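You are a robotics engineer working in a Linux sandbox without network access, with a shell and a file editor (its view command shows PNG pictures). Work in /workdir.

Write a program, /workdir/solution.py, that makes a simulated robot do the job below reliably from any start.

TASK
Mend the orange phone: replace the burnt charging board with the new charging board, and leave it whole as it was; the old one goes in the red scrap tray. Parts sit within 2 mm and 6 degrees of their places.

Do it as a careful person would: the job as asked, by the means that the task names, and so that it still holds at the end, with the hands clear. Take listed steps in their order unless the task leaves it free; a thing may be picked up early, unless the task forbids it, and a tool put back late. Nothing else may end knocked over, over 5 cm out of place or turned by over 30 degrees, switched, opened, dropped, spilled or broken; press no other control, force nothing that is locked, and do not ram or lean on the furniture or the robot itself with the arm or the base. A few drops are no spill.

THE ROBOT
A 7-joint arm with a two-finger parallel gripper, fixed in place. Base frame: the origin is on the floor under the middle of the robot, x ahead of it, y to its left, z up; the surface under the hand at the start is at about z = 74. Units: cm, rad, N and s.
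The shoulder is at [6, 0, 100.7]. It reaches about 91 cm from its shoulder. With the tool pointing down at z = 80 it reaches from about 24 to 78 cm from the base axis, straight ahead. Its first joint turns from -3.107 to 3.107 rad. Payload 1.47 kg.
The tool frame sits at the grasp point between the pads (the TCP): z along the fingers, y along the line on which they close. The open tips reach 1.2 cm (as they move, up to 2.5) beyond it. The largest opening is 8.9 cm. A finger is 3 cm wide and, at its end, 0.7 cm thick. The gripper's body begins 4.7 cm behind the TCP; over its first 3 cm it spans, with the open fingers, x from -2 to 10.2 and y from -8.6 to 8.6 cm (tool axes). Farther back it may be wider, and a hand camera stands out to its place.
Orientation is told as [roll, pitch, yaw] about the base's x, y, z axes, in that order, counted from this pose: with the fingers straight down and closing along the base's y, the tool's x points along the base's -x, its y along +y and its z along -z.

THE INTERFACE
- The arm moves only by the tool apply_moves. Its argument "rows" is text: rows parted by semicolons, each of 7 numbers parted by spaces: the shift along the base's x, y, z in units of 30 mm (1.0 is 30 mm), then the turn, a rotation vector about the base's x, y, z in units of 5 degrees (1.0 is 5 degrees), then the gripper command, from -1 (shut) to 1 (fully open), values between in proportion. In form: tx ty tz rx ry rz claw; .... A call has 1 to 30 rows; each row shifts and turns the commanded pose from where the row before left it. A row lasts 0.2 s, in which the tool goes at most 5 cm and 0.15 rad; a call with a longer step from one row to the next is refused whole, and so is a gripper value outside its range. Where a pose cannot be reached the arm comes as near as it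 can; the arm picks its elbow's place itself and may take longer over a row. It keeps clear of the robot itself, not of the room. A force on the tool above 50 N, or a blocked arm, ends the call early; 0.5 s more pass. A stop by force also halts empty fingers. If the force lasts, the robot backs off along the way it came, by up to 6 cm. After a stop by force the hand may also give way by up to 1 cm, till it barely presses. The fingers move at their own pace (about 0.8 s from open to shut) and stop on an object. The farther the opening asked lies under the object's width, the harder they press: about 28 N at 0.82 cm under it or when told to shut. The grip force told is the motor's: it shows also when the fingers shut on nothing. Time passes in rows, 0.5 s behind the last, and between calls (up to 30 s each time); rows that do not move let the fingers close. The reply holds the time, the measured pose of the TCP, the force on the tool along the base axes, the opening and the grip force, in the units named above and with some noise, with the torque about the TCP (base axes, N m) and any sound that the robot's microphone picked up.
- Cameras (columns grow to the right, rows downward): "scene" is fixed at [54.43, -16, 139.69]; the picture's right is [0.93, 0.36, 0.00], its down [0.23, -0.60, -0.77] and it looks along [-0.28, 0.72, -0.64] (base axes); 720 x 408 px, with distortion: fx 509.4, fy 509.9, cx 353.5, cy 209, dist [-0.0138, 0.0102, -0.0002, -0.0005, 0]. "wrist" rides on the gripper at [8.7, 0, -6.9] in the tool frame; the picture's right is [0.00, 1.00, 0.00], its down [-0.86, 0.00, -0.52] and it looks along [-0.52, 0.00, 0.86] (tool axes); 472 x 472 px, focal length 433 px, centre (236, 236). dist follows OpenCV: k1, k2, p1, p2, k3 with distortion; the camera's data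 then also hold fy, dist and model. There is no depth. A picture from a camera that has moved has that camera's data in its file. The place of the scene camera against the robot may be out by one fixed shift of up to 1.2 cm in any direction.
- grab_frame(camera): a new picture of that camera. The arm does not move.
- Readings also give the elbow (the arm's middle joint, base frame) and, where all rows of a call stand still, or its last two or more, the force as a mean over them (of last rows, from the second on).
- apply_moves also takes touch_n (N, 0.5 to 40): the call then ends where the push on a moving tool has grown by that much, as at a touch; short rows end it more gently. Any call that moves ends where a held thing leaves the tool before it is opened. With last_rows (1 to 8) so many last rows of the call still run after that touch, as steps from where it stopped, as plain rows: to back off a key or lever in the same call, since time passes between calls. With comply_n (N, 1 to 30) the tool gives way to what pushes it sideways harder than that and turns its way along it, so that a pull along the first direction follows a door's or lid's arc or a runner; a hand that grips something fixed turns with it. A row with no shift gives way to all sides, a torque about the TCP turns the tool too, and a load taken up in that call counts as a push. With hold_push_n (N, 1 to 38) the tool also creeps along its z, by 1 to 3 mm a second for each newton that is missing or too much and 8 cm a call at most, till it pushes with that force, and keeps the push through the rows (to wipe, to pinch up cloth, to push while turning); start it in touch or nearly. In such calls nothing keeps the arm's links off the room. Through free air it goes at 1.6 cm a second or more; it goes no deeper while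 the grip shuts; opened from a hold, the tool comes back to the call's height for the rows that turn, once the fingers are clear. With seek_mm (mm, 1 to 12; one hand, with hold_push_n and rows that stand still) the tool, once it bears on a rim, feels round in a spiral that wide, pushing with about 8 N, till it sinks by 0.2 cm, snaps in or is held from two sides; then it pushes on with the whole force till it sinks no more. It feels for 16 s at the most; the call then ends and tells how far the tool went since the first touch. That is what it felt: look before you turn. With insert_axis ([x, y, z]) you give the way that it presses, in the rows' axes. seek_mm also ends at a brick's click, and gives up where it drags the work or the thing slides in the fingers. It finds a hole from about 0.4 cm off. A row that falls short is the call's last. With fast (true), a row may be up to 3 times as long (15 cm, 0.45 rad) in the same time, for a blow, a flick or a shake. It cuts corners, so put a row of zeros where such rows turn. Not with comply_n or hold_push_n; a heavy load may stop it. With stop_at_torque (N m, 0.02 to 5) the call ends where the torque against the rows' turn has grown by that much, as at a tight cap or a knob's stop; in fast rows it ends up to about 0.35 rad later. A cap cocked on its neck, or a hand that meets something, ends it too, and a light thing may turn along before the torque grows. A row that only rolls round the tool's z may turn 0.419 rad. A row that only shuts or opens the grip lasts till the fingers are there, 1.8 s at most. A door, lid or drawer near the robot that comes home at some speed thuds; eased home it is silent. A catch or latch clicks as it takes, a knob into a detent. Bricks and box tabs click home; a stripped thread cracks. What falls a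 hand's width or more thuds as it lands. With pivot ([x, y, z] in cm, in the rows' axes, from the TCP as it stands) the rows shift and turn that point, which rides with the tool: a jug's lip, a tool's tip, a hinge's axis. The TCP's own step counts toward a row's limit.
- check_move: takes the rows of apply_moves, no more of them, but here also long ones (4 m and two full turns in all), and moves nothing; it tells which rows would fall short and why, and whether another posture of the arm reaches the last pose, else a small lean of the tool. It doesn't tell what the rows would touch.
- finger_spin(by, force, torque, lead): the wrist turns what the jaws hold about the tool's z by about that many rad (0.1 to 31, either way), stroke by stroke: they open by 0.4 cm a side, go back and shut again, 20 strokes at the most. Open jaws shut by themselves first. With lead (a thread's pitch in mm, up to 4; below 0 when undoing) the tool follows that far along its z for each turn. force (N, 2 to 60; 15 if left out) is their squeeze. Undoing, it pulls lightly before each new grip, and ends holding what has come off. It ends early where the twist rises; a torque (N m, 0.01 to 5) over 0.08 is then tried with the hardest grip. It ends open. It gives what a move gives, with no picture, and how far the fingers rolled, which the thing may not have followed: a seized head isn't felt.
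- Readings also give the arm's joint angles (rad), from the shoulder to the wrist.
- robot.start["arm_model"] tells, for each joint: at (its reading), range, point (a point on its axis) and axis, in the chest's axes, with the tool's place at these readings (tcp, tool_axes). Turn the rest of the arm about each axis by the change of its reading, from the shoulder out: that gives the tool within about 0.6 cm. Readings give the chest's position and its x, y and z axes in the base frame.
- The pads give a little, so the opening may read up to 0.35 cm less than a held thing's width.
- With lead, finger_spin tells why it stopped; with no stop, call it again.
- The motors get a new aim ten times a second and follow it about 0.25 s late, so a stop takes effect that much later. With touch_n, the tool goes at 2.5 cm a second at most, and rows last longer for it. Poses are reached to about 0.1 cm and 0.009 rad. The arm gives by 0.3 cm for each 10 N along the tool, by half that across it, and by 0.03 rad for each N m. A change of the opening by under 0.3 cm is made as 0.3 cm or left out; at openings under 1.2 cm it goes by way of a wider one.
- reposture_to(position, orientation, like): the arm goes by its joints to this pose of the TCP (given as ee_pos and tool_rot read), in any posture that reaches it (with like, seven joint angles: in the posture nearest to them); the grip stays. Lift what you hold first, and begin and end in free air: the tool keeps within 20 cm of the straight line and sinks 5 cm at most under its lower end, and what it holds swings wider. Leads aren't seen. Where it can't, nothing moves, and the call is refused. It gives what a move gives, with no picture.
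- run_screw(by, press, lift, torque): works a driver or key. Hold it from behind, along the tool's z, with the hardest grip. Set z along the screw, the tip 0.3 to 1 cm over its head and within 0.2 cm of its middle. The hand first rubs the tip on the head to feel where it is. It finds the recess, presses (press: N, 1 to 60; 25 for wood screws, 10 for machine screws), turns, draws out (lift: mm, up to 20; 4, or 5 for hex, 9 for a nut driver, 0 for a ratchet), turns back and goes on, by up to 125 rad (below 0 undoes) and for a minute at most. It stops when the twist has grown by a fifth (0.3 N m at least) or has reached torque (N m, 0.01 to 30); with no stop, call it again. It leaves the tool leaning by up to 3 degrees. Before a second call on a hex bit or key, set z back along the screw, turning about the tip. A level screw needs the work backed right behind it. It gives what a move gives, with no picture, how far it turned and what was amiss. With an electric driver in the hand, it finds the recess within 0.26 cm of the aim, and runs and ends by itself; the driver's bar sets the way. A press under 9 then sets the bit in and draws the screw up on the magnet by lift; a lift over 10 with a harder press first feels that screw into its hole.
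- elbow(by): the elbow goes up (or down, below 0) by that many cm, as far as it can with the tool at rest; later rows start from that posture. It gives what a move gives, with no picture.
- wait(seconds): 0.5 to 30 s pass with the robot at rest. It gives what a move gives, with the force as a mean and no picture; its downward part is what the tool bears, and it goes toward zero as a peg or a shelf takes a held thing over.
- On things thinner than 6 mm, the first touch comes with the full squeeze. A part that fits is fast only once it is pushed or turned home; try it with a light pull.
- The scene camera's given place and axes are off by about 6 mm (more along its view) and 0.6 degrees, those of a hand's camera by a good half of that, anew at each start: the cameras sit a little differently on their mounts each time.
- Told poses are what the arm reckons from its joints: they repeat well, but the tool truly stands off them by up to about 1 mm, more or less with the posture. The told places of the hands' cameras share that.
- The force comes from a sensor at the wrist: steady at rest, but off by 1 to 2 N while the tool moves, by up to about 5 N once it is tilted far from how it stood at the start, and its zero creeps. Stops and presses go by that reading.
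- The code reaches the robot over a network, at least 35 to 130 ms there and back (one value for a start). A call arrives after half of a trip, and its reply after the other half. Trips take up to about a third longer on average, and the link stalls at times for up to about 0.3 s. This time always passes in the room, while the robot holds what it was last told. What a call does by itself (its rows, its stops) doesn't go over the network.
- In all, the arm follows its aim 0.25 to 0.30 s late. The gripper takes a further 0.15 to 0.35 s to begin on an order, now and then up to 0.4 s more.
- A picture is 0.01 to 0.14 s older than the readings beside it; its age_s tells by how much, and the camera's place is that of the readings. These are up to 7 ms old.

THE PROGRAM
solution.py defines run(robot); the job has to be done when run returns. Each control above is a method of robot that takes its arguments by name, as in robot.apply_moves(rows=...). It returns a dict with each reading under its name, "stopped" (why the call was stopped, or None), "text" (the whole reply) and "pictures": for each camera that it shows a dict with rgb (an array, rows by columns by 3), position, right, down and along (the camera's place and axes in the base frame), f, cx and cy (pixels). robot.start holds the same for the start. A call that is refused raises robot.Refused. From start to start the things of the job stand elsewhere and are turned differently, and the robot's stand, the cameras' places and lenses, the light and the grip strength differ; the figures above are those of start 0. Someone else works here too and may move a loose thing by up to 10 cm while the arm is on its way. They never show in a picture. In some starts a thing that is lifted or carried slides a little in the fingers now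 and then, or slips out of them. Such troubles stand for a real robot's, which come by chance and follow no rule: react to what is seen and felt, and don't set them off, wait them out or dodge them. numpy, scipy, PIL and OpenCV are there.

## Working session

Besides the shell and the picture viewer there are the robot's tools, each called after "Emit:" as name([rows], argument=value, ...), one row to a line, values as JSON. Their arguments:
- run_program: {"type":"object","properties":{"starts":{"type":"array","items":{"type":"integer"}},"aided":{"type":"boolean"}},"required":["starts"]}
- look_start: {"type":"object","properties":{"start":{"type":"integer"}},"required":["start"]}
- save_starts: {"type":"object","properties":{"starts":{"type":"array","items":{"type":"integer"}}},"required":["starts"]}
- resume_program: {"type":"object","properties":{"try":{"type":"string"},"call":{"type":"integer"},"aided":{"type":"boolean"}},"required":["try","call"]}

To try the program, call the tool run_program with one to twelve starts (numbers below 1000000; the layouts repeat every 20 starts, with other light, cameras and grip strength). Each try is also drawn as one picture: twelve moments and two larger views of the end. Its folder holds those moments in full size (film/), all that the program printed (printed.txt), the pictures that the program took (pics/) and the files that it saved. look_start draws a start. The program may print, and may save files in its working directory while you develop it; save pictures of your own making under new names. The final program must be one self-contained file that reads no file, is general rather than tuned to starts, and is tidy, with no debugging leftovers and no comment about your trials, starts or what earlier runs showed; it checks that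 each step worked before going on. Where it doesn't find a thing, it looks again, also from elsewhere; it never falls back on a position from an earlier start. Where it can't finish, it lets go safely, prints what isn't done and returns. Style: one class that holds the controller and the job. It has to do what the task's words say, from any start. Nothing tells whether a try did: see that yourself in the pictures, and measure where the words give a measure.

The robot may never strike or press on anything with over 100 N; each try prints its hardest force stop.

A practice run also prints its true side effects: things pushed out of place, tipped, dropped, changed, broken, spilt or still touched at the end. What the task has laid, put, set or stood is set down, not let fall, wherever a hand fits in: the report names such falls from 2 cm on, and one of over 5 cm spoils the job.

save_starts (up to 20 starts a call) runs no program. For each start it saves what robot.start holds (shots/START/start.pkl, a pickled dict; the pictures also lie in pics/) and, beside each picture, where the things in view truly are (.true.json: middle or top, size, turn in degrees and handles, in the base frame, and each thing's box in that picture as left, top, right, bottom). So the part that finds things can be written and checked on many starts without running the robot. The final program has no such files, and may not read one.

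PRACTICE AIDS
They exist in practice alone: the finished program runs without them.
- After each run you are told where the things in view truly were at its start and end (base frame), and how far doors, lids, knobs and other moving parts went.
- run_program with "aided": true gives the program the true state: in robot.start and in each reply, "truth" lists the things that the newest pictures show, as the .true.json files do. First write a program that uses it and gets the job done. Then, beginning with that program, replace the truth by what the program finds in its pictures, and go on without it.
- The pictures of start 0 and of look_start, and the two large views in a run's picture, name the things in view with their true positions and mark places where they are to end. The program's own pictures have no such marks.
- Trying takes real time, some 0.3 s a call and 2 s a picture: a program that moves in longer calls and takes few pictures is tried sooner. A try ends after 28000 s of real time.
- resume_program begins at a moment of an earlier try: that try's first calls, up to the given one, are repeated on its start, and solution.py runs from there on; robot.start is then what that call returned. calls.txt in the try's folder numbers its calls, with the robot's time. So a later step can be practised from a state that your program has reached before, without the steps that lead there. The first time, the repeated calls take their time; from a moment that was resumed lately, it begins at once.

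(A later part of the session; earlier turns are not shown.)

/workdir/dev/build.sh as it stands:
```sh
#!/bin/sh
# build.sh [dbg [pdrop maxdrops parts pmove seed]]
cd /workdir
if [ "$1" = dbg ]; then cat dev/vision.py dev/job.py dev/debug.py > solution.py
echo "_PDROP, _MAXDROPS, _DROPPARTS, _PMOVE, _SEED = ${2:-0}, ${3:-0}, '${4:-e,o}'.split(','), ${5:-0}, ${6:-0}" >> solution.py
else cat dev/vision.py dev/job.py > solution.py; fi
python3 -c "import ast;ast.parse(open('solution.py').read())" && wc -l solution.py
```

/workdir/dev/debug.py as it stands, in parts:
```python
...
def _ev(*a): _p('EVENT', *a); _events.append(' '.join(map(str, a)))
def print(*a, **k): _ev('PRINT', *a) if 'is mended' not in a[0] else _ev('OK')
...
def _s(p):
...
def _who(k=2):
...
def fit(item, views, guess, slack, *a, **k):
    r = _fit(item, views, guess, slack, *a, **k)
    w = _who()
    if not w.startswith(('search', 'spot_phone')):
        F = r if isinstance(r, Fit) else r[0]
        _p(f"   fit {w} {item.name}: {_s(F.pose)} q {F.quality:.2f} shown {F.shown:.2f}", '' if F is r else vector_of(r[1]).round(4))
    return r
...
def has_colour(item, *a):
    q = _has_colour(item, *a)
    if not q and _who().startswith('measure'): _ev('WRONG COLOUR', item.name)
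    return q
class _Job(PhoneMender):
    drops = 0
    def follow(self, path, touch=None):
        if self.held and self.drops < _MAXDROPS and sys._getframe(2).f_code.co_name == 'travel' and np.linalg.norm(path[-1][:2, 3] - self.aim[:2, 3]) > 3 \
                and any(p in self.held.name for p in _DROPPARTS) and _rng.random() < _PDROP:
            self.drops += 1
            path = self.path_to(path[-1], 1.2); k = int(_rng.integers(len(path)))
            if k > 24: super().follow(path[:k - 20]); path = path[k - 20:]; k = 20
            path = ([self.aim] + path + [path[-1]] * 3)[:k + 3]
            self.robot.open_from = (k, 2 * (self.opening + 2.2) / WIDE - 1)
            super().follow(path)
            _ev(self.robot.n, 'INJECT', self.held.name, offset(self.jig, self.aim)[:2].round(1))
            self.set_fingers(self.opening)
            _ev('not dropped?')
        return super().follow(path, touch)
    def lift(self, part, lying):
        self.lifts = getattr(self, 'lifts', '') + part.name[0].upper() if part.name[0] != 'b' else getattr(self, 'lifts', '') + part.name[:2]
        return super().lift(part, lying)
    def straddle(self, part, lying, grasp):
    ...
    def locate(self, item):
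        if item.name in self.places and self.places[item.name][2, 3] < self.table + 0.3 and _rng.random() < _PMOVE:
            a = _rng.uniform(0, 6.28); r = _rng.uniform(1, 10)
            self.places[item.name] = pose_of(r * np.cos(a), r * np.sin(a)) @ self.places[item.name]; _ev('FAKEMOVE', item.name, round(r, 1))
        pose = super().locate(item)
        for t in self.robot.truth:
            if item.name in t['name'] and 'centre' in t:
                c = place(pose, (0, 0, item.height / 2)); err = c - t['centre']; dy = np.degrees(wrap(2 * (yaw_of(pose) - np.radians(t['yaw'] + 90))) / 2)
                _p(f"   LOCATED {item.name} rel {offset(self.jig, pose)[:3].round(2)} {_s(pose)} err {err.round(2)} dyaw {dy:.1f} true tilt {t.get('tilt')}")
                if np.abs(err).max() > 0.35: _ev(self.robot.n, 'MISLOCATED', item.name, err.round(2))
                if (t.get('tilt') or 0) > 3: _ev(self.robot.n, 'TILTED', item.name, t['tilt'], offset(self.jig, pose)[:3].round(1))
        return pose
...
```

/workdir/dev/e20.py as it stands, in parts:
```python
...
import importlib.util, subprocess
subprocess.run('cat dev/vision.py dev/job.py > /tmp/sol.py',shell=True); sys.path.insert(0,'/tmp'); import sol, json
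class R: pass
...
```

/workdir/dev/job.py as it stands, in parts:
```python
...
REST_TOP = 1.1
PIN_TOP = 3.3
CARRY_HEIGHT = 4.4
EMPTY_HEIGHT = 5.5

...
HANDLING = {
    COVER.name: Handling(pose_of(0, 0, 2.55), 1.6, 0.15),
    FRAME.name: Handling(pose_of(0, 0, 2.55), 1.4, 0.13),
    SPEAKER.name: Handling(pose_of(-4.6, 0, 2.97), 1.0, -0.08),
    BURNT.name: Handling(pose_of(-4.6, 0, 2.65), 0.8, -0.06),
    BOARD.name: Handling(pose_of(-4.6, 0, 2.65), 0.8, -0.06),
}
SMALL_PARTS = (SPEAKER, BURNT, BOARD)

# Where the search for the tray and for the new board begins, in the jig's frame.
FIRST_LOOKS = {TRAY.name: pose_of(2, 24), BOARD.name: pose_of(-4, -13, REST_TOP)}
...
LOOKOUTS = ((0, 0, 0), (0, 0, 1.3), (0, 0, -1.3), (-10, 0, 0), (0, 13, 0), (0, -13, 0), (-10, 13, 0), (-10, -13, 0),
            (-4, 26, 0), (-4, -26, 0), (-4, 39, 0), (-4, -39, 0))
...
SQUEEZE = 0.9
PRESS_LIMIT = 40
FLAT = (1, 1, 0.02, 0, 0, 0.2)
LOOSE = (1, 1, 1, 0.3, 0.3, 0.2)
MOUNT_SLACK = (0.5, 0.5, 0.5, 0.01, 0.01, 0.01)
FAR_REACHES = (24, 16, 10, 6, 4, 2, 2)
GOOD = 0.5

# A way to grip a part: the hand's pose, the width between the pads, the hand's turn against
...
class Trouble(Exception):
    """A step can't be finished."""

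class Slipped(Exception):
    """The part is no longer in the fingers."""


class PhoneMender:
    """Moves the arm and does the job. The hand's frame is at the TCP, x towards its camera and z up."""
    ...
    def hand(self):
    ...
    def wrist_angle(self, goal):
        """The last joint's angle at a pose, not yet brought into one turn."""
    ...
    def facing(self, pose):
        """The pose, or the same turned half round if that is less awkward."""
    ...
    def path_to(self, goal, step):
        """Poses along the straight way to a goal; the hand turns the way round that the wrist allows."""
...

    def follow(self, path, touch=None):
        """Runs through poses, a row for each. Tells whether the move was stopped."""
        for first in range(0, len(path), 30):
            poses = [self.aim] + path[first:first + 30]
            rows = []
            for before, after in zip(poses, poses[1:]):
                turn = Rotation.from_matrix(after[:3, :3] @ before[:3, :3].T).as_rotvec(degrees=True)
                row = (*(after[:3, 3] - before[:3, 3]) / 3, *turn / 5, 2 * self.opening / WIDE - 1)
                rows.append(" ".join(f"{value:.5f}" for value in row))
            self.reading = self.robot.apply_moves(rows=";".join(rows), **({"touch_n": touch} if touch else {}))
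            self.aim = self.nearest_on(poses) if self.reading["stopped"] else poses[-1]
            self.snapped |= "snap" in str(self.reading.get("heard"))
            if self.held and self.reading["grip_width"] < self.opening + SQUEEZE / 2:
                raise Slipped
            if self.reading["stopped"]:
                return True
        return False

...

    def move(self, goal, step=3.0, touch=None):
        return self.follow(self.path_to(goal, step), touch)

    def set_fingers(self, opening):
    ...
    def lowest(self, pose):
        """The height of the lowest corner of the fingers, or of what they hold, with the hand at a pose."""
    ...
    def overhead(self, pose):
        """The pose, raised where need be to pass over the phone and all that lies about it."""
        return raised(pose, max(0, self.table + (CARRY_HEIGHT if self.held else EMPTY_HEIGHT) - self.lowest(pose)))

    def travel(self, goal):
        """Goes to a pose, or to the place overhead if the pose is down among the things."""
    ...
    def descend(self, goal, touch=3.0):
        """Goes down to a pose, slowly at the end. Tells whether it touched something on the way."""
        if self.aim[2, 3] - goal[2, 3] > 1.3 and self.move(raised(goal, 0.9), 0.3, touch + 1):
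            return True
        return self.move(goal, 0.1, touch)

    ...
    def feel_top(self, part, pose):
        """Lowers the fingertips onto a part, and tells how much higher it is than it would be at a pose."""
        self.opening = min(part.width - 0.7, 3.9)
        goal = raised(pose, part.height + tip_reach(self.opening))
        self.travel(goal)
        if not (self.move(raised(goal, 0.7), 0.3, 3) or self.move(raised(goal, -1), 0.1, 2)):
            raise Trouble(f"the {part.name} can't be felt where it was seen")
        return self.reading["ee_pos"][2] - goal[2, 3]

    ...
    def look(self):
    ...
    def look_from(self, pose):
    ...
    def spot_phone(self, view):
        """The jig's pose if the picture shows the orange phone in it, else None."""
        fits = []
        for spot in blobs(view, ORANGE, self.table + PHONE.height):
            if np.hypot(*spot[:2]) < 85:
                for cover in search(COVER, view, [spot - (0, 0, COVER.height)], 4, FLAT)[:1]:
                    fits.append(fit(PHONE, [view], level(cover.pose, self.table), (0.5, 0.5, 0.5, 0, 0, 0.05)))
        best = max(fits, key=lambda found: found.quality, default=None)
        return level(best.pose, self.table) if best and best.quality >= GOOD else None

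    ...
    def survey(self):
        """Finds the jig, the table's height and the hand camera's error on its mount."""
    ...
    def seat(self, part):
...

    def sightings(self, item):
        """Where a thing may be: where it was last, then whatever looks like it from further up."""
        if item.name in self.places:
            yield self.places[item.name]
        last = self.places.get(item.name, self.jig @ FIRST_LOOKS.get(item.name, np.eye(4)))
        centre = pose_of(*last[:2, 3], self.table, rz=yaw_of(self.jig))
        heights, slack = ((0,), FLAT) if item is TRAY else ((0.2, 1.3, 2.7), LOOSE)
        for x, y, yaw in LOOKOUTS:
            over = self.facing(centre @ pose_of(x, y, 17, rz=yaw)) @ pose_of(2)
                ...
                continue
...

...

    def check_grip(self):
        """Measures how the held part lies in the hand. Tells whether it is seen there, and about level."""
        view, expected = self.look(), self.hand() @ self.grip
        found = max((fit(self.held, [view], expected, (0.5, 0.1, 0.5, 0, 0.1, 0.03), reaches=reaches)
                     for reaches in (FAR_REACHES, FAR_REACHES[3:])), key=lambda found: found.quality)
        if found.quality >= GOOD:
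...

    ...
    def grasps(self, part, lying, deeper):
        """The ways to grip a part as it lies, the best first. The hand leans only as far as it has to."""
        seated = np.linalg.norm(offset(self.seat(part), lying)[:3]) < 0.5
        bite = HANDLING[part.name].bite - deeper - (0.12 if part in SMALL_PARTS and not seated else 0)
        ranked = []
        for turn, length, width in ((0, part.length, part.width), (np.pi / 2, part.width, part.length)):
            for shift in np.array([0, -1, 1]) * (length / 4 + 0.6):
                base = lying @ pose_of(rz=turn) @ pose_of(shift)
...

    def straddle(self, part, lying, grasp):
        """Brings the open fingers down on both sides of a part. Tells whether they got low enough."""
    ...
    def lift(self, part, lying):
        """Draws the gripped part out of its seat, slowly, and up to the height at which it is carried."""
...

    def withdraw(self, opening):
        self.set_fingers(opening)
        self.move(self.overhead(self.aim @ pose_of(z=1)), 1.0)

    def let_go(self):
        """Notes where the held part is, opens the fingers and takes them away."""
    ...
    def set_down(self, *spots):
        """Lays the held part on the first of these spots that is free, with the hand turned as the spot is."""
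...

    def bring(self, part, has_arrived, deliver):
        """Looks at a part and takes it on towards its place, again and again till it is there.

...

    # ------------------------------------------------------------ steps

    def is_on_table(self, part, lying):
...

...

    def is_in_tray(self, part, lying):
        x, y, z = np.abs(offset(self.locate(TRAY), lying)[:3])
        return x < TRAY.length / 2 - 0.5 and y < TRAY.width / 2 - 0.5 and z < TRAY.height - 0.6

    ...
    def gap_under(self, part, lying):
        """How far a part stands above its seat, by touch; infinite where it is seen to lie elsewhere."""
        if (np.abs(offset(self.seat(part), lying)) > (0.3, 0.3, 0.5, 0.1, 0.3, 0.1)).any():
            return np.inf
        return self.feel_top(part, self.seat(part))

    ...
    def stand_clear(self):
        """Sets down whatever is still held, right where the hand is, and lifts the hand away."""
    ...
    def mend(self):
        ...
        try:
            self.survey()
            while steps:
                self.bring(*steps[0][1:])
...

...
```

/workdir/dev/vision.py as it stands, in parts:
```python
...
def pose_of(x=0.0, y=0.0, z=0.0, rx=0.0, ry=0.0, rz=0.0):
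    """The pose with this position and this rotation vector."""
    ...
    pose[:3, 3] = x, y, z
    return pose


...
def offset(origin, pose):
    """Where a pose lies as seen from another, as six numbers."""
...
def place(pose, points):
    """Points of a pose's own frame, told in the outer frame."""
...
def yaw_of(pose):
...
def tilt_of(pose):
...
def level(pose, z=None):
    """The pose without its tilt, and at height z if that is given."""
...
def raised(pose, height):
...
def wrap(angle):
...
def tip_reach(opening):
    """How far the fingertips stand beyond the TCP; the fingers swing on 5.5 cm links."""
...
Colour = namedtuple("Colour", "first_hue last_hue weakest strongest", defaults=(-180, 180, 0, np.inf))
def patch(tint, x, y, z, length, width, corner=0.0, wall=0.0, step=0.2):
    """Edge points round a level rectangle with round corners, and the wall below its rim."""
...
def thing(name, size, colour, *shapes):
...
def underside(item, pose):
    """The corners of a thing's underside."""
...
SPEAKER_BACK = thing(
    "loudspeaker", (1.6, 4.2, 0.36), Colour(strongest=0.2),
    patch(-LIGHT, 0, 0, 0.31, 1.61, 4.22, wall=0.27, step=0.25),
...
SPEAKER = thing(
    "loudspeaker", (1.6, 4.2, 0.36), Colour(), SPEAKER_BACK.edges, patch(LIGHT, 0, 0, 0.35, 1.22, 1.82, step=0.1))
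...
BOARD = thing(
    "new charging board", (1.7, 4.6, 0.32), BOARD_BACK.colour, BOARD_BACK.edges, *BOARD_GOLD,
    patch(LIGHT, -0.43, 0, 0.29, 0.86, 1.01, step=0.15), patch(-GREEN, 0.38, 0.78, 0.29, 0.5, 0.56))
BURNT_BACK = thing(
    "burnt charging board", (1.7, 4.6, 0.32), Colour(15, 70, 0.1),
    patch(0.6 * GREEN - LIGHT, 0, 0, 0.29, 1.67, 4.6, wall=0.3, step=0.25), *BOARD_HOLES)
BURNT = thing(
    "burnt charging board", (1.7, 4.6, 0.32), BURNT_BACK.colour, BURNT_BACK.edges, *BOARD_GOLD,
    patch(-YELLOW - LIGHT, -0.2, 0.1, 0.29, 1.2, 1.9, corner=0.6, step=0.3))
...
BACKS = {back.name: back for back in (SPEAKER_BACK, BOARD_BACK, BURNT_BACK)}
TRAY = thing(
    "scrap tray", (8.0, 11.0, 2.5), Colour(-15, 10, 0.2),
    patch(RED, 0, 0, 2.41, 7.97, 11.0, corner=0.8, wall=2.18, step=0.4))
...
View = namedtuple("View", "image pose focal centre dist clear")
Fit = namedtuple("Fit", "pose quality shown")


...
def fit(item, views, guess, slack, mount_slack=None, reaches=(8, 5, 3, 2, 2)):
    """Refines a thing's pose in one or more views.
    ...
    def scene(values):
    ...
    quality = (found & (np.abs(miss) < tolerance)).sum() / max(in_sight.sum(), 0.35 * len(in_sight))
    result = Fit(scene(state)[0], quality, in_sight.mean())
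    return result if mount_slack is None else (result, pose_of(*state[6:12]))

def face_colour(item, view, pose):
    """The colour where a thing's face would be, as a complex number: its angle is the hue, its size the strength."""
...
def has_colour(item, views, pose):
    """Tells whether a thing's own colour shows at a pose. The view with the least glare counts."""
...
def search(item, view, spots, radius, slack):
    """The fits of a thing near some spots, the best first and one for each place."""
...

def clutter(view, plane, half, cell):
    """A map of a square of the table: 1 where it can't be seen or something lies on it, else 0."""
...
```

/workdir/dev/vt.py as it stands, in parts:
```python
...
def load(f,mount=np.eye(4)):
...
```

```bash
cd /workdir && python3 - <<'EOF'
s=open('dev/vision.py').read()
s=s.replace("Colour(strongest=0.2)","Colour(strongest=0.175)")
s=s.replace('''    "burnt charging board", (1.7, 4.6, 0.32), Colour(15, 70, 0.1),
    patch(0.6''','''    "burnt charging board", (1.7, 4.6, 0.32), Colour(15, 70, 0.15),
    patch(0.6''').replace('(1.7, 4.6, 0.32), BURNT_BACK.colour,','(1.7, 4.6, 0.32), Colour(15, 70, 0.1),')
s=s.replace('''def clutter(''','''def recognise(item, views, guess):
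    """The side of a thing that shows near a guess (the thing itself or its back) and its pose, or None."""
    side, reaches = item, FAR_REACHES[1:]
    found = best_of(fit(item, views, guess @ pose_of(rz=yaw), LOOSE, reaches=reaches) for yaw in (0, np.pi))
    if item.name in BACKS:
        plain = fit(BACKS[item.name], views, guess, LOOSE, reaches=reaches)
        if plain.quality > max(0.65, found.quality / 0.7):
            side, found = BACKS[item.name], plain
    return (side, found.pose) if found.quality >= GOOD and has_colour(side, views, found.pose) else None


def clutter(''')
s=s.replace('''Fit = namedtuple("Fit", "pose quality shown")
''','''# The quality of a fit is the share of the edge points in sight that lie on an edge of the picture.
Fit = namedtuple("Fit", "pose quality")
GOOD = 0.5

FLAT = (1, 1, 0.02, 0, 0, 0.2)
LOOSE = (1, 1, 1, 0.3, 0.3, 0.2)
MOUNT_SLACK = (0.5, 0.5, 0.5, 0.01, 0.01, 0.01)
FAR_REACHES = (24, 16, 10, 6, 4, 2, 2)
''')
s=s.replace("Fit(scene(state)[0], quality, in_sight.mean())","Fit(scene(state)[0], quality)")
s=s.replace('''def face_colour(''','''def best_of(fits):
    return max(fits, key=lambda found: found.quality, default=Fit(None, 0.0))


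def face_colour(''')
open('dev/vision.py','w').write(s)

s=open('dev/job.py').read()
s=s.replace('''FLAT = (1, 1, 0.02, 0, 0, 0.2)
LOOSE = (1, 1, 1, 0.3, 0.3, 0.2)
MOUNT_SLACK = (0.5, 0.5, 0.5, 0.01, 0.01, 0.01)
FAR_REACHES = (24, 16, 10, 6, 4, 2, 2)
GOOD = 0.5
''','')
s=s.replace("CARRY_HEIGHT = 4.4\n","OPEN_PHONE_TOP = 3.45\n").replace("SMALL_PARTS = (SPEAKER, BURNT, BOARD)\n","")
s=s.replace('''class Slipped(''','''class Lost(Trouble):
    """A thing is nowhere to be seen."""


class Slipped(''')
s=s.replace('''    def follow(self, path, touch=None):
        """Runs through poses, a row for each. Tells whether the move was stopped."""''','''    def follow(self, path, **options):
        """Runs through poses, a row for each. Tells whether the move was stopped."""''')
s=s.replace('''**({"touch_n": touch} if touch else {}))''','''**options)''')
s=s.replace('''    def move(self, goal, step=3.0, touch=None):
        return self.follow(self.path_to(goal, step), touch)''','''    def move(self, goal, step=3.0, **options):
        return self.follow(self.path_to(goal, step), **options)''')
s=s.replace("self.move(raised(goal, 0.9), 0.3, touch + 1)","self.move(raised(goal, 0.9), 0.3, touch_n=touch + 1)").replace("self.move(goal, 0.1, touch)","self.move(goal, 0.1, touch_n=touch)")
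s=s.replace("self.move(raised(goal, 0.7), 0.3, 3) or self.move(raised(goal, -1), 0.1, 2)","self.move(raised(goal, 0.7), 0.3, touch_n=3) or self.move(raised(goal, -1), 0.1, touch_n=2)")
s=s.replace('''        return raised(pose, max(0, self.table + (CARRY_HEIGHT if self.held else EMPTY_HEIGHT) - self.lowest(pose)))''','''        height = OPEN_PHONE_TOP + self.held.height if self.held else EMPTY_HEIGHT
        return raised(pose, max(0, self.table + height - self.lowest(pose)))''')
s=s.replace('''        best = max(fits, key=lambda found: found.quality, default=None)
        return level(best.pose, self.table) if best and best.quality >= GOOD else None''','''        best = best_of(fits)
        return level(best.pose, self.table) if best.quality >= GOOD else None''')
a=s.index("    def sightings("); b=s.index("    def check_grip(")
s=s[:a]+'''    def is_seated(self, part, lying):
        return (np.abs(offset(self.seat(part), lying)) < (0.3, 0.3, 0.5, 0.1, 0.3, 0.1)).all()

    def sightings(self, item):
        """Where a thing may be: where it was last, then whatever looks like it from further up."""
        if item.name in self.places:
            yield self.places[item.name]
        last = self.places.get(item.name, self.jig @ FIRST_LOOKS.get(item.name, np.eye(4)))
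        centre = pose_of(*last[:2, 3], self.table, rz=yaw_of(self.jig))
        heights, slack = ((0,), FLAT) if item is TRAY else ((0.2, 1.3, 2.7), LOOSE)
        for x, y, yaw in LOOKOUTS:
            over = self.facing(centre @ pose_of(x, y, 17, rz=yaw)) @ pose_of(2)
            if not 30 < np.hypot(*over[:2, 3]) < 74:
                continue
            view = self.look_from(over)
            spots = [np.r_[place(over, (-3, 0, 0))[:2], self.table + height] for height in heights]
            fits = search(item, view, spots, 11, slack)
            if item.name in BACKS and best_of(fits).quality < 0.7:
                fits = search(BACKS[item.name], view, spots, 11, slack)[:1] + fits
            yield from (found.pose for found in fits[:3] if found.quality >= 0.4)

    def measure(self, item, guess):
        """The side that a thing shows and its pose, from close views of a guess; None if it isn't there."""
        over = self.facing(raised(level(guess), item.height + 7.5))
        turn = np.sign(wrap(self.wrist_angle(over)))
        views = [self.look_from(over @ pose_of(rz=turn))]
        for yaw in (0, 1.7 * turn):
            views.append(self.look_from(over @ pose_of(rz=yaw)))
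            seen = recognise(item, views, guess)
            if seen:
                break
        else:
            return None
        side, pose = seen
        if item is not TRAY and np.ptp(underside(item, pose)[:, 2]) > 0.45:
            return side, pose
        floors = [self.table] + ([] if item is TRAY else [self.table + REST_TOP, self.seat(item)[2, 3]])
        floor = next((height for height in floors if abs(height - pose[2, 3]) < 0.3), None)
        return side, level(fit(side, views[1:2], level(pose, floor), FLAT, reaches=FAR_REACHES[3:]).pose, floor)

    def locate(self, item):
        """Finds a thing. The loudspeaker, alike at both ends, is taken to point the way it last did."""
        for guess in self.sightings(item):
            seen = self.measure(item, guess)
            if seen:
                side, pose = seen
                if item is SPEAKER and pose[:3, 0] @ self.places[item.name][:3, 0] < 0:
                    pose = pose @ pose_of(rz=np.pi)
                self.places[item.name] = pose
                return side, pose
        raise Lost(f"the {item.name} can't be found")

    def free_spot(self, part, yaw, near):
        """The bare piece of table nearest to a pose with room for a part and the fingers, turned against the jig."""
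        cell, half = 0.25, 16
        room = np.array([part.width + HANDLING[part.name].margin + 3, max(part.length, 3) + 2])
        for side in (10, -10):
            plane = self.jig @ pose_of(-6, side, rz=yaw)
            taken = clutter(self.look_from(self.jig @ pose_of(0, side, 27)), plane, half, cell)
            rows, columns = np.nonzero(cv2.dilate(taken, np.ones((room / cell).astype(int)), borderValue=1) == 0)
            spots = place(plane, np.c_[columns * cell - half, rows * cell - half, np.zeros(len(rows))])
            depth = place(np.linalg.inv(self.jig), spots)[:, 0]
            spots = spots[(depth <= -1) & (depth >= -16)]
            if len(spots):
                return pose_of(*spots[np.argmin(np.linalg.norm(spots - near[:3, 3], axis=1))], rz=yaw_of(plane))
        raise Trouble(f"there is no room to lay down the {part.name}")

'''+s[b:]
s=s.replace('''        found = max((fit(self.held, [view], expected, (0.5, 0.1, 0.5, 0, 0.1, 0.03), reaches=reaches)
                     for reaches in (FAR_REACHES, FAR_REACHES[3:])), key=lambda found: found.quality)''','''        found = best_of(fit(self.held, [view], expected, (0.5, 0.1, 0.5, 0, 0.1, 0.03), reaches=reaches)
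                        for reaches in (FAR_REACHES, FAR_REACHES[3:]))''')
s=s.replace('''        seated = np.linalg.norm(offset(self.seat(part), lying)[:3]) < 0.5
        bite = HANDLING[part.name].bite - deeper - (0.12 if part in SMALL_PARTS and not seated else 0)
''','''        bite = HANDLING[part.name].bite - deeper
        if part.name in BACKS and not self.is_seated(part, lying):
            bite -= 0.12
''')
a=s.index("    def bring("); b=s.index("    # ------------------------------------------------------------ steps")
s=s[:a]+'''    def drag(self, part, lying, turn):
        """Draws a part a little way with a fingertip on top: downhill or off the jig, turned by an angle."""
        way = lying[:2, 2] if tilt_of(lying) > 0.2 else lying[:2, 3] - self.jig[:2, 3]
        way = place(pose_of(rz=turn), [*way / np.linalg.norm(way), 0])
        self.opening = 1.3
        top = pose_of(*place(lying, (0, 0, part.height)), rz=np.arctan2(way[1], way[0]) + np.pi / 2)
        goal = self.facing(raised(top, tip_reach(self.opening) - 0.3))
        self.travel(raised(goal, 2))
        if self.descend(goal):
            self.move(pose_of(*3 * way) @ self.aim, 0.12, hold_push_n=3, comply_n=8)
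            self.aim = level(self.hand())
        self.withdraw(self.opening)

    def turn_over(self, part, spare):
        """Turns a small part that lies upside down: stands it on its long edge, then tips it over.

        It is taken by its ends with the corners of the fingers, the hand leaning far back.
        """
        self.set_down(spare)
        lying = level(self.places[part.name], self.table)
        if abs(offset(lying, self.aim)[5]) > np.pi / 2:
            lying = lying @ pose_of(rz=np.pi)
        back, forward = (lying @ pose_of(-0.4, ry=pitch) @ pose_of(1.5, 0, tip_reach(part.width))
                         for pitch in (-1.1, 0.5))
        self.travel(back)
        self.descend(back)
        self.set_fingers(part.width - SQUEEZE)
        self.lift(part, lying)
        self.travel(forward)
        self.descend(forward)
        self.held = None
        self.withdraw(part.width + 1)
        self.opening = 2.0
        behind = lying @ pose_of(-3.2, 0, 1.0 + tip_reach(self.opening))
        self.travel(behind)
        self.descend(behind)
        self.move(behind @ pose_of(2.4), 0.15, touch_n=5)
        self.places[part.name] = lying @ pose_of(0.9)

    def bring(self, part, has_arrived, deliver):
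        """Looks at a part and takes it on towards its place, again and again till it is there.

        Where a grasp fails, the next is tried, and where none is left the part is dragged clear;
        in its seat a part is only gripped square, higher or deeper. One that can't be gripped
        square is laid on the table first.
        """
        tried_at = np.full(3, np.inf)
        for _ in range(30):
            side, lying = self.locate(part)
            overturned = side is not part and part is not BURNT
            if not overturned and has_arrived(part, lying):
                return
            if np.linalg.norm(lying[:3, 3] - tried_at) > 0.6:
                tries, deeper = 0, 0.0
            elif not self.is_seated(part, lying):
                tries += 1
            tried_at = lying[:3, 3]
            grasps = self.grasps(part, lying, deeper)
            if tries >= len(grasps):
                self.drag(part, lying, (tries - len(grasps)) * np.pi / 2)
                continue
            grasp = grasps[tries]
            if overturned and grasp.square:
                spare = self.free_spot(part, np.pi / 2, self.jig @ pose_of(-15))
            elif grasp.square and self.is_on_table(part, lying):
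                spare = lying
            else:
                spare = self.free_spot(part, -grasp.turn / 2, self.seat(part)) @ pose_of(rz=grasp.turn)
            if not self.straddle(part, lying, grasp):
                self.withdraw(self.opening)
                continue
            self.set_fingers(grasp.width - SQUEEZE)
            excess = self.reading["grip_width"] - grasp.width
            if abs(excess) > 0.2:
                deeper -= 0.08 * np.sign(excess)
                self.withdraw(grasp.width + HANDLING[part.name].margin)
                continue
            tried_at = np.full(3, np.inf)
            try:
                self.lift(side, lying)
                if not grasp.square:
                    self.set_down(spare)
                elif overturned:
                    self.turn_over(part, spare)
                else:
                    deliver(part, spare)
            except Slipped:
                self.let_go()
        raise Trouble(f"the {part.name} doesn't get to its place")

'''+s[b:]
s=s.replace("offset(self.locate(TRAY), lying)","offset(self.locate(TRAY)[1], lying)")
s=s.replace('''        if (np.abs(offset(self.seat(part), lying)) > (0.3, 0.3, 0.5, 0.1, 0.3, 0.1)).any():
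            return np.inf
        return self.feel_top(part, self.seat(part))''','''        return self.feel_top(part, self.seat(part)) if self.is_seated(part, lying) else np.inf''')
a=s.index("        try:\n            self.survey()")
s=s[:a]+'''        undone = [name for name, *_ in steps]
        try:
            self.survey()
            for name, part, has_arrived, deliver in steps:
                try:
                    self.bring(part, has_arrived, deliver)
                    undone.remove(name)
                except Lost as trouble:
                    if part is not BURNT or self.is_seated(part, self.places[part.name]):
                        raise
                    print(f"Going on with the phone, though {trouble}.")
        except (Trouble, self.robot.Refused) as trouble:
            print(f"Stopped: {trouble}.")
        self.stand_clear()
        print(f"Not done: {', '.join(undone)}." if undone else "The phone is mended; the burnt board is in the tray.")


def run(robot):
    PhoneMender(robot).mend()
'''
open('dev/job.py','w').write(s)

s=open('dev/debug.py').read()
s=s.replace(" shown {F.shown:.2f}","")
s=s.replace("def follow(self, path, touch=None):","def follow(self, path, **o):").replace("return super().follow(path, touch)","return super().follow(path, **o)")
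s=s.replace("        pose = super().locate(item)\n","        side, pose = super().locate(item)\n        if side is not item: _ev(self.robot.n, 'BACK', item.name, offset(self.jig, pose)[:3].round(1))\n").replace("        return pose\ndef run","        return side, pose\n    def drag(self, part, lying, turn):\n        _ev(self.robot.n, 'DRAG', part.name, round(turn, 1)); return super().drag(part, lying, turn)\n    def turn_over(self, part, spare):\n        _ev(self.robot.n, 'TURN', part.name, offset(self.jig, spare)[:2].round(1)); return super().turn_over(part, spare)\ndef run")
s=s.replace("if not q and _who().startswith('measure')","if not q and _who().startswith('recognise') and False")
s=s.replace("{item.name}: {_s(F.pose)} q {F.quality:.2f}\", ''","{item.name}{' (back)' if any(item is b for b in BACKS.values()) else ''}: {_s(F.pose)} q {F.quality:.2f}\", ''")
s=s.replace("sys._getframe(2).f_code.co_name == 'travel' and","sys._getframe(2).f_code.co_name == 'travel' and 'turn_over' not in _who() and")
open('dev/debug.py','w').write(s)
s=open('dev/vt.py').read().replace(" shown {F.shown:.2f}",""); open('dev/vt.py','w').write(s)
EOF
grep -n "" runs/023_start23/calls.txt | sed -n 100,112p | cut -c1-150; grep -n "INJECT" runs/023_start2[1345]/log.txt
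```

```text
100:100 158.1 s apply_moves
101:101 160.0 s apply_moves
102:102 162.0 s apply_moves
103:103 163.5 s apply_moves
104:104 164.8 s apply_moves
105:105 165.8 s apply_moves
106:106 168.1 s apply_moves
107:107 168.2 s grab_frame
108:108 170.4 s apply_moves
109:109 170.5 s grab_frame
110:110 174.0 s apply_moves
111:111 174.1 s grab_frame
112:112 177.6 s apply_moves
runs/023_start21/log.txt:197:EVENT 142 INJECT new charging board [-3.2 -7.7]
runs/023_start21/log.txt:369:EVENT 276 INJECT back cover [-0.3  1.1]
runs/023_start23/log.txt:71:EVENT 55 INJECT inner frame [-4.5  3.5]
runs/023_start23/log.txt:138:EVENT 102 INJECT loudspeaker [-11.4  -0.1]
runs/023_start23/log.txt:187:EVENT 139 INJECT burnt charging board [-3.6  3.3]
runs/023_start24/log.txt:42:EVENT 30 INJECT back cover [-1.  11.5]
runs/023_start24/log.txt:103:EVENT 77 INJECT loudspeaker [-8. -0.]
runs/023_start25/log.txt:72:EVENT 53 INJECT inner frame [-9.3  7.4]
runs/023_start25/log.txt:111:EVENT 81 INJECT inner frame [-12.7  12.8]
runs/023_start25/log.txt:291:EVENT 218 INJECT loudspeaker [-4.6  0. ]
runs/023_start25/log.txt:497:EVENT 391 INJECT back cover [-0.3  3.4]
```

```bash
cd /workdir && python3 - <<'EOF'
s=open('dev/debug.py').read()
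s=s.replace("    drops = 0\n","""    drops = 0
    def survey(self):
        if not _STATE: return super().survey()
        self.mount, self.jig, self.table = np.array(_STATE['mount']), np.array(_STATE['jig']), _STATE['table']
        self.places = {k: np.array(v) for k, v in _STATE['places'].items()}
        self.aim = level(self.aim)
    def bring(self, *a):
        self.step = getattr(self, 'step', -1) + 1
        if not _STATE or _STATE['first'] <= self.step <= _STATE['last']: super().bring(*a)
""")
s+="_STATE = None\n"
open('dev/debug.py','w').write(s)
open('dev/resume.py','w').write('''"""resume.py run call first last: append the job's state at a picture call"""
import sys,pickle
P=pickle.load(open(f'runs/{sys.argv[1]}/p{int(sys.argv[2]):03d}.pkl','rb'))
S=dict(mount=P['mount'].tolist(),jig=P['jig'].tolist(),table=float(P['table']),places={k:v.tolist() for k,v in P['places'].items()},first=int(sys.argv[3]),last=int(sys.argv[4]))
open('solution.py','a').write(f'_STATE = {S!r}\\n')
''')
EOF
dev/build.sh dbg; python3 dev/resume.py 023_start23 107 2 2
```

```text
1131 solution.py
```

Emit:
resume_program(try="023_start23", call=107, aided=true)

```text
start 23: the program crashed; ended at 168 s after 0 calls; force stops 0; side effects: none; picture: runs/024_start23/film.png
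truly, at the start (base frame, cm): new charging board middle [33.0, 26.8, 75.3], turned 54.0 degrees; orange back cover middle [30.4, 43.1, 77.1], turned -45.0 degrees; mend scrap top [14.5, 65.4, 74.4], turned -42.0 degrees; ribbed parts rest middle [37.9, 23.3, 74.5], turned -36.0 degrees
truly, at the end (base frame, cm): 
Traceback (most recent call last):
  File "solution.py", line 1123, in run
    _rng = np.random.default_rng(int(np.asarray(robot.start['pictures']['scene']['rgb']).sum()) + _SEED)
                                                ~~~~~~~~~~~~~~~~~~~~~~~^^^^^^^^^
KeyError: 'scene'
```

```bash
cd /workdir && sed -i "s/int(np.asarray(robot.start\['pictures'\]\['scene'\]\['rgb'\]).sum()) + _SEED/sum(int(np.asarray(p['rgb']).sum()) for k, p in robot.start['pictures'].items() if k == 'scene') + _SEED/" dev/debug.py && dev/build.sh dbg; python3 dev/resume.py 023_start23 107 2 2
```

```text
1131 solution.py
```

Emit:
resume_program(try="023_start23", call=106, aided=true)

```text
start 23: the program ran to its end; ended at 505 s after 172 calls; force stops 0; side effects: none; picture: runs/025_start23/film.png
truly, at the start (base frame, cm): new charging board middle [33.0, 26.8, 75.3], turned 54.0 degrees; orange back cover middle [30.4, 43.1, 77.1], turned -45.0 degrees; mend scrap top [14.5, 65.4, 74.4], turned -42.0 degrees; ribbed parts rest middle [37.9, 23.3, 74.5], turned -36.0 degrees
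truly, at the end (base frame, cm): new charging board middle [33.0, 26.8, 75.3], turned 54.0 degrees; loudspeaker middle [17.3, 35.1, 74.2], turned 45.0 degrees; white battery middle [11.7, 40.6, 74.6], turned -45.0 degrees; inner frame middle [12.3, 41.1, 74.5], turned -45.0 degrees; orange back cover middle [21.4, 50.4, 74.5], turned -45.0 degrees; burnt charging board middle [27.1, 39.9, 76.8], turned -44.0 degrees; mend scrap top [14.5, 65.4, 74.4], turned -42.0 degrees; ribbed parts rest middle [37.9, 23.3, 74.5], turned -36.0 degrees; red scrap tray middle [14.5, 65.4, 75.2], turned -42.0 degrees; phone leaflet middle [45.0, 59.1, 87.3], turned -47.0 degrees
12 BACK loudspeaker [-10.4  -0.2   0. ]
17 GRASP loudspeaker turn 0 shift 0.0 lean 0 BLOCKED
23 BACK loudspeaker [-10.4  -0.2   0. ]
28 GRASP loudspeaker turn 90 shift 0.0 lean 0 BLOCKED
34 BACK loudspeaker [-10.4  -0.1   0. ]
45 GRASP loudspeaker turn 0 shift 1.0 lean 0 ok
56 BACK loudspeaker [-14.5   0.1   0. ]
56 TILTED loudspeaker 180 [-14.5   0.1   0. ]
65 TURN loudspeaker [-15.    5.2]
96 BACK loudspeaker [-15.1   4.2   0. ]
96 TILTED loudspeaker 180 [-15.1   4.2   0. ]
107 TURN loudspeaker [-15.   0.]
138 BACK loudspeaker [-15.   -1.1   0. ]
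148 TURN loudspeaker [-15.   3.]
OK
END LLLLLLL tries 6 felt []
```

```bash
cd /workdir && awk '/TURN/{f=1} f' runs/025_start23/log.txt | grep -E "turn_over|TRUE loud|LOCATED|EVENT" | cut -c1-175 | head -80; sed -n '/^12 /,/^46 /p' runs/025_start23/log.txt | grep -E "TOUCH|GRASP" | cut -c1-170
```

```text
EVENT 65 TURN loudspeaker [-15.    5.2]
66 t284 travel<set_down<turn_over<turn_over [15.91, 36.28, 80.2] tip 77.82 F [0.0, -0.1, -0.3] w 4.2 ff 22.5 q7 -1.1  
67 t287 descend<set_down<turn_over<turn_over [15.93, 36.26, 76.77] tip 74.39 F [0.0, -0.1, 0.1] w 4.2 ff 22.7 q7 -1.0  
68 t290 descend<set_down<turn_over<turn_over [15.93, 36.23, 76.36] tip 73.98 F [-0.1, -0.3, 0.4] w 4.2 ff 22.5 q7 -1.0  TOUCH
69 t291 set_fingers<withdraw<let_go<set_down<turn_over [15.93, 36.23, 76.35] tip 74.11 F [0.0, -0.2, -0.1] w 5.21 ff 0.0 q7 -1.0  
70 t293 withdraw<let_go<set_down<turn_over<turn_over [15.91, 36.24, 81.96] tip 79.72 F [-0.1, -0.1, -0.2] w 5.21 ff 0.1 q7 -1.1  
71 t295 travel<turn_over<turn_over [17.19, 34.98, 81.94] tip 79.70 F [-2.7, 0.8, -4.8] w 5.21 ff 0.1 q7 -2.8  
72 t299 descend<turn_over<turn_over [17.19, 35.02, 77.35] tip 75.11 F [-2.6, 0.5, -4.3] w 5.21 ff 0.0 q7 -2.9  
73 t302 descend<turn_over<turn_over [17.18, 35.0, 76.47] tip 74.23 F [-2.6, 0.6, -4.5] w 5.21 ff 0.0 q7 -2.9  
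74 t304 set_fingers<turn_over<turn_over [17.16, 35.0, 76.37] tip 73.99 F [-2.5, 0.5, -4.4] w 4.2 ff 27.7 q7 -2.9  
75 t307 lift<lift<turn_over<turn_over [17.7, 34.25, 80.17] tip 77.79 F [-2.7, 0.6, -4.7] w 4.2 ff 27.9 q7 -2.8  
76 t310 travel<turn_over<turn_over [14.4, 37.69, 80.57] tip 78.19 F [0.9, -0.1, 2.2] w 4.2 ff 27.4 q7 -0.5  
77 t314 descend<turn_over<turn_over [14.35, 37.63, 76.77] tip 74.39 F [0.7, -0.2, 2.7] w 4.2 ff 27.5 q7 -0.4  TOUCH
78 t315 set_fingers<withdraw<turn_over<turn_over [14.35, 37.63, 76.77] tip 74.53 F [0.8, -0.3, 2.2] w 5.21 ff 0.1 q7 -0.4  
79 t317 withdraw<turn_over<turn_over [14.0, 38.04, 82.38] tip 80.14 F [0.9, -0.2, 2.2] w 5.21 ff 0.1 q7 -0.5  
80 t319 travel<turn_over<turn_over [18.03, 33.85, 81.86] tip 79.35 F [0.1, -0.4, 0.0] w 1.99 ff 0.0 q7 -1.2  
81 t322 descend<turn_over<turn_over [18.0, 33.9, 78.33] tip 75.82 F [0.1, 0.0, 0.1] w 1.99 ff 0.1 q7 -1.1  
82 t324 descend<turn_over<turn_over [18.03, 33.97, 77.46] tip 74.95 F [0.1, -0.2, -0.1] w 1.99 ff 0.0 q7 -1.1  
83 t328 turn_over<turn_over [16.27, 35.71, 77.45] tip 74.94 F [0.3, 0.0, -0.3] w 1.99 ff 0.2 q7 -1.0  
        TRUE loudspeaker [16.8, 35.4, 74.2] 46.0 180 [74.0, 74.3]
EVENT 96 BACK loudspeaker [-15.1   4.2   0. ]
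   LOCATED loudspeaker rel [-15.15   4.22   0.  ] [16.64 35.42 73.93] yaw 135.7 tilt 0.0 err [-0.16  0.02 -0.09] dyaw -0.3 true tilt 180
EVENT 96 TILTED loudspeaker 180 [-15.1   4.2   0. ]
EVENT 107 TURN loudspeaker [-15.   0.]
108 t371 travel<set_down<turn_over<turn_over [19.71, 32.64, 80.23] tip 77.85 F [0.0, 0.0, -0.2] w 4.2 ff 24.0 q7 -1.2  
109 t374 descend<set_down<turn_over<turn_over [19.65, 32.67, 76.86] tip 74.48 F [0.3, -0.1, -0.1] w 4.2 ff 23.6 q7 -1.1  
110 t376 descend<set_down<turn_over<turn_over [19.65, 32.71, 76.35] tip 73.97 F [0.2, -0.2, 0.2] w 4.2 ff 24.0 q7 -1.1  TOUCH
111 t378 set_fingers<withdraw<let_go<set_down<turn_over [19.65, 32.71, 76.35] tip 74.11 F [0.2, 0.0, 0.0] w 5.21 ff 0.0 q7 -1.1  
112 t379 withdraw<let_go<set_down<turn_over<turn_over [19.66, 32.63, 81.95] tip 79.71 F [0.0, 0.0, -0.2] w 5.21 ff 0.1 q7 -1.3  
113 t382 travel<turn_over<turn_over [20.97, 31.45, 82.0] tip 79.76 F [-2.3, 0.5, -4.6] w 5.21 ff 0.2 q7 -2.8  
114 t386 descend<turn_over<turn_over [20.94, 31.4, 77.34] tip 75.10 F [-2.3, 0.7, -4.4] w 5.21 ff 0.1 q7 -2.9  
115 t388 descend<turn_over<turn_over [20.93, 31.36, 76.43] tip 74.19 F [-2.3, 0.8, -4.5] w 5.21 ff 0.1 q7 -2.9  
116 t390 set_fingers<turn_over<turn_over [20.95, 31.34, 76.37] tip 73.99 F [-2.5, 0.6, -3.1] w 4.2 ff 22.7 q7 -2.9  
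117 t393 lift<lift<turn_over<turn_over [21.64, 30.79, 80.19] tip 77.81 F [-2.4, 0.7, -4.6] w 4.2 ff 22.5 q7 -2.8  
118 t396 travel<turn_over<turn_over [18.29, 34.23, 80.57] tip 78.19 F [1.1, -0.3, 2.1] w 4.2 ff 22.2 q7 -0.5  
119 t400 descend<turn_over<turn_over [18.27, 34.21, 76.76] tip 74.38 F [1.0, -0.2, 2.9] w 4.2 ff 22.2 q7 -0.4  TOUCH
120 t401 set_fingers<withdraw<turn_over<turn_over [18.27, 34.21, 76.76] tip 74.52 F [1.0, -0.1, 2.2] w 5.21 ff 0.0 q7 -0.4  
121 t403 withdraw<turn_over<turn_over [17.88, 34.55, 82.34] tip 80.10 F [1.0, 0.1, 2.2] w 5.21 ff 0.0 q7 -0.6  
122 t404 travel<turn_over<turn_over [22.0, 30.52, 81.94] tip 79.43 F [0.1, -0.1, -0.1] w 1.99 ff 0.1 q7 -1.3  
123 t408 descend<turn_over<turn_over [21.99, 30.56, 78.32] tip 75.81 F [0.2, -0.1, -0.1] w 1.99 ff 0.0 q7 -1.3  
124 t410 descend<turn_over<turn_over [22.0, 30.58, 77.42] tip 74.91 F [0.2, 0.0, 0.0] w 1.99 ff 0.1 q7 -1.3  
125 t414 turn_over<turn_over [20.21, 32.27, 77.45] tip 74.94 F [0.3, -0.1, -0.1] w 1.99 ff 0.0 q7 -1.2  
EVENT 138 BACK loudspeaker [-15.   -1.1   0. ]
EVENT 148 TURN loudspeaker [-15.   3.]
149 t454 travel<set_down<turn_over<turn_over [17.64, 34.72, 80.23] tip 77.85 F [0.5, -0.1, -0.1] w 4.2 ff 22.8 q7 -1.1  
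150 t458 descend<set_down<turn_over<turn_over [17.66, 34.74, 76.8] tip 74.42 F [0.2, -0.1, -0.1] w 4.2 ff 22.9 q7 -1.1  
151 t460 descend<set_down<turn_over<turn_over [17.71, 34.78, 76.36] tip 73.98 F [0.3, -0.1, 0.2] w 4.2 ff 22.8 q7 -1.0  TOUCH
152 t461 set_fingers<withdraw<let_go<set_down<turn_over [17.71, 34.78, 76.35] tip 74.11 F [0.2, -0.2, -0.1] w 5.21 ff 0.1 q7 -1.0  
153 t463 withdraw<let_go<set_down<turn_over<turn_over [17.7, 34.69, 81.94] tip 79.70 F [0.4, 0.1, -0.3] w 5.21 ff 0.1 q7 -1.2  
154 t465 travel<turn_over<turn_over [19.07, 33.49, 81.98] tip 79.74 F [-2.3, 0.6, -4.5] w 5.21 ff 0.0 q7 -2.7  
155 t469 descend<turn_over<turn_over [19.01, 33.49, 77.33] tip 75.09 F [-2.5, 0.7, -4.4] w 5.21 ff 0.0 q7 -2.9  
156 t472 descend<turn_over<turn_over [19.11, 33.44, 76.47] tip 74.23 F [-2.4, 0.8, -4.2] w 5.21 ff 0.0 q7 -2.9  
157 t473 set_fingers<turn_over<turn_over [19.03, 33.5, 76.37] tip 73.99 F [-2.5, 0.8, -4.1] w 4.2 ff 21.8 q7 -2.9  
158 t476 lift<lift<turn_over<turn_over [19.6, 32.74, 80.15] tip 77.77 F [-2.5, 0.7, -4.7] w 4.2 ff 22.0 q7 -2.8  
159 t480 travel<turn_over<turn_over [16.24, 36.19, 80.57] tip 78.19 F [1.0, -0.2, 2.1] w 4.2 ff 22.7 q7 -0.5  
160 t483 descend<turn_over<turn_over [16.22, 36.15, 76.76] tip 74.38 F [1.1, -0.2, 3.0] w 4.2 ff 22.1 q7 -0.4  TOUCH
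161 t485 set_fingers<withdraw<turn_over<turn_over [16.22, 36.15, 76.76] tip 74.52 F [1.1, 0.0, 2.4] w 5.21 ff 0.0 q7 -0.4  
162 t486 withdraw<turn_over<turn_over [15.84, 36.55, 82.38] tip 80.14 F [1.2, 0.1, 2.1] w 5.21 ff 0.1 q7 -0.5  
163 t488 travel<turn_over<turn_over [19.95, 32.42, 81.92] tip 79.41 F [0.3, 0.1, -0.1] w 1.99 ff 0.1 q7 -1.2  
164 t491 descend<turn_over<turn_over [19.88, 32.42, 78.28] tip 75.77 F [0.2, 0.0, 0.1] w 1.99 ff 0.0 q7 -1.2  
165 t494 descend<turn_over<turn_over [19.87, 32.45, 77.43] tip 74.92 F [0.2, 0.0, 0.1] w 1.99 ff 0.1 q7 -1.2  
166 t498 turn_over<turn_over [18.1, 34.21, 77.43] tip 74.92 F [0.3, -0.1, -0.1] w 1.99 ff 0.1 q7 -1.1  
        TRUE loudspeaker [17.3, 35.1, 74.2] 45.0 0 [74.0, 74.3]
   LOCATED loudspeaker rel [-14.97   3.51   0.  ] [17.27 35.04 73.93] yaw 135.0 tilt 0.0 err [-0.03 -0.06 -0.09] dyaw -0.0 true tilt 0
EVENT OK
17 t199 descend<straddle<straddle [23.14, 35.69, 76.98] tip 74.74 F [-0.2, 0.1, 0.3] w 5.21 ff 0.0 q7 0.1  TOUCH
EVENT 17 GRASP loudspeaker turn 0 shift 0.0 lean 0 BLOCKED
28 t218 descend<straddle<straddle [23.09, 35.65, 77.25] tip 74.76 F [-0.1, 0.0, 0.1] w 2.64 ff 0.0 q7 -1.5  TOUCH
EVENT 28 GRASP loudspeaker turn 90 shift 0.0 lean 0 BLOCKED
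40 t238 descend<straddle<straddle [22.54, 34.87, 76.21] tip 73.97 F [0.1, -0.3, 0.5] w 5.21 ff 0.0 q7 0.1  TOUCH
EVENT 45 GRASP loudspeaker turn 0 shift 1.0 lean 0 ok
```

View /workdir/runs/025_start23/film.png

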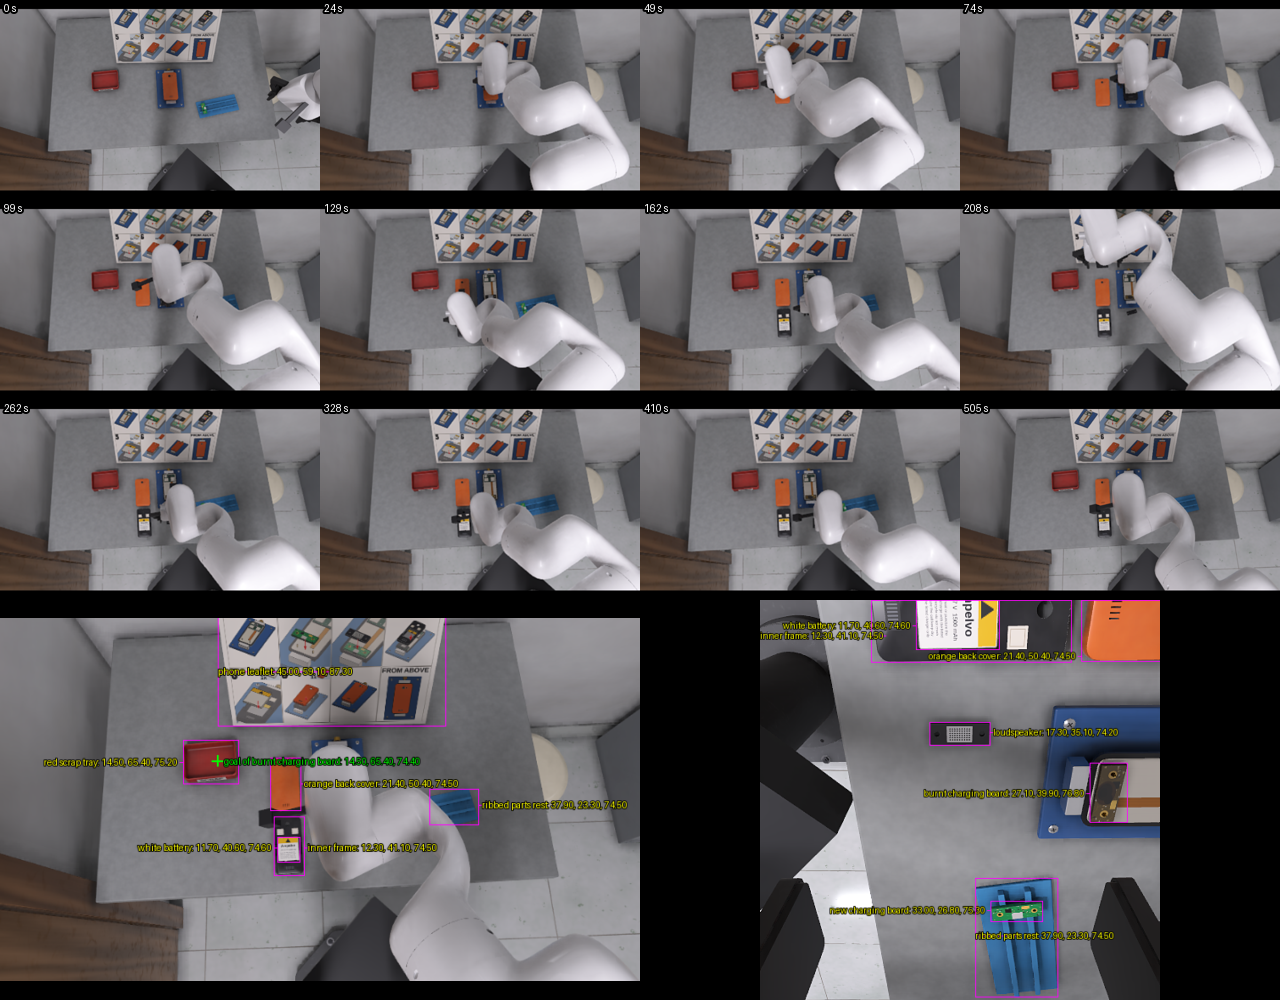

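```bash
cd /workdir && python3 - <<'EOF'
s=open('dev/debug.py').read()
s=s.replace("    def bring(self, *a):","""    def withdraw(self, opening):
        if sys._getframe(1).f_code.co_name == 'turn_over':
            self.look(); self.set_fingers(opening); self.look()
        super().withdraw(opening)
    def bring(self, *a):""")
open('dev/debug.py','w').write(s)
EOF
sed -n '/^5[0-9] /p' runs/025_start23/log.txt | cut -c1-120; sed -n '156,166p' runs/025_start23/calls.txt; dev/build.sh dbg; python3 dev/resume.py 025_start23 58 2 2
```

```text
50 t254 descend<set_down [19.3, 32.27, 76.36] tip 73.98 F [-0.1, 0.0, 0.2] w 4.2 ff 22.6 q7 0.4  TOUCH
51 t255 set_fingers<withdraw<let_go<set_down [19.3, 32.27, 76.35] tip 74.11 F [-0.1, -0.1, 0.0] w 5.21 ff 0.1 q7 0.4  
52 t257 withdraw<let_go<set_down [19.34, 32.24, 81.95] tip 79.71 F [0.1, -0.1, -0.3] w 5.21 ff 0.1 q7 0.3  
53 t259 travel<measure<locate<locate [20.04, 32.98, 81.94] tip 80.73 F [0.0, -0.1, -0.1] w 8.88 ff 0.0 q7 -0.7  
54 PIC measure<locate<locate
55 t262 travel<measure<locate<locate [20.07, 32.97, 81.94] tip 80.73 F [0.0, -0.2, -0.1] w 8.88 ff 0.1 q7 0.3  
56 PIC measure<locate<locate
57 t264 travel<free_spot [23.25, 50.24, 100.94] tip 99.73 F [-0.1, -0.1, -0.1] w 8.88 ff 0.0 q7 0.5  
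58 PIC free_spot
59 t267 travel<straddle<straddle [19.95, 32.94, 81.96] tip 79.72 F [-0.2, 0.0, 0.0] w 5.21 ff 0.0 q7 0.3  
156 253.8 s apply_moves
157 255.3 s apply_moves
158 257.2 s apply_moves
159 259.4 s apply_moves
160 259.5 s grab_frame
161 261.8 s apply_moves
162 261.9 s grab_frame
163 264.4 s apply_moves
164 264.5 s grab_frame
165 266.9 s apply_moves
166 270.4 s apply_moves
1135 solution.py
```

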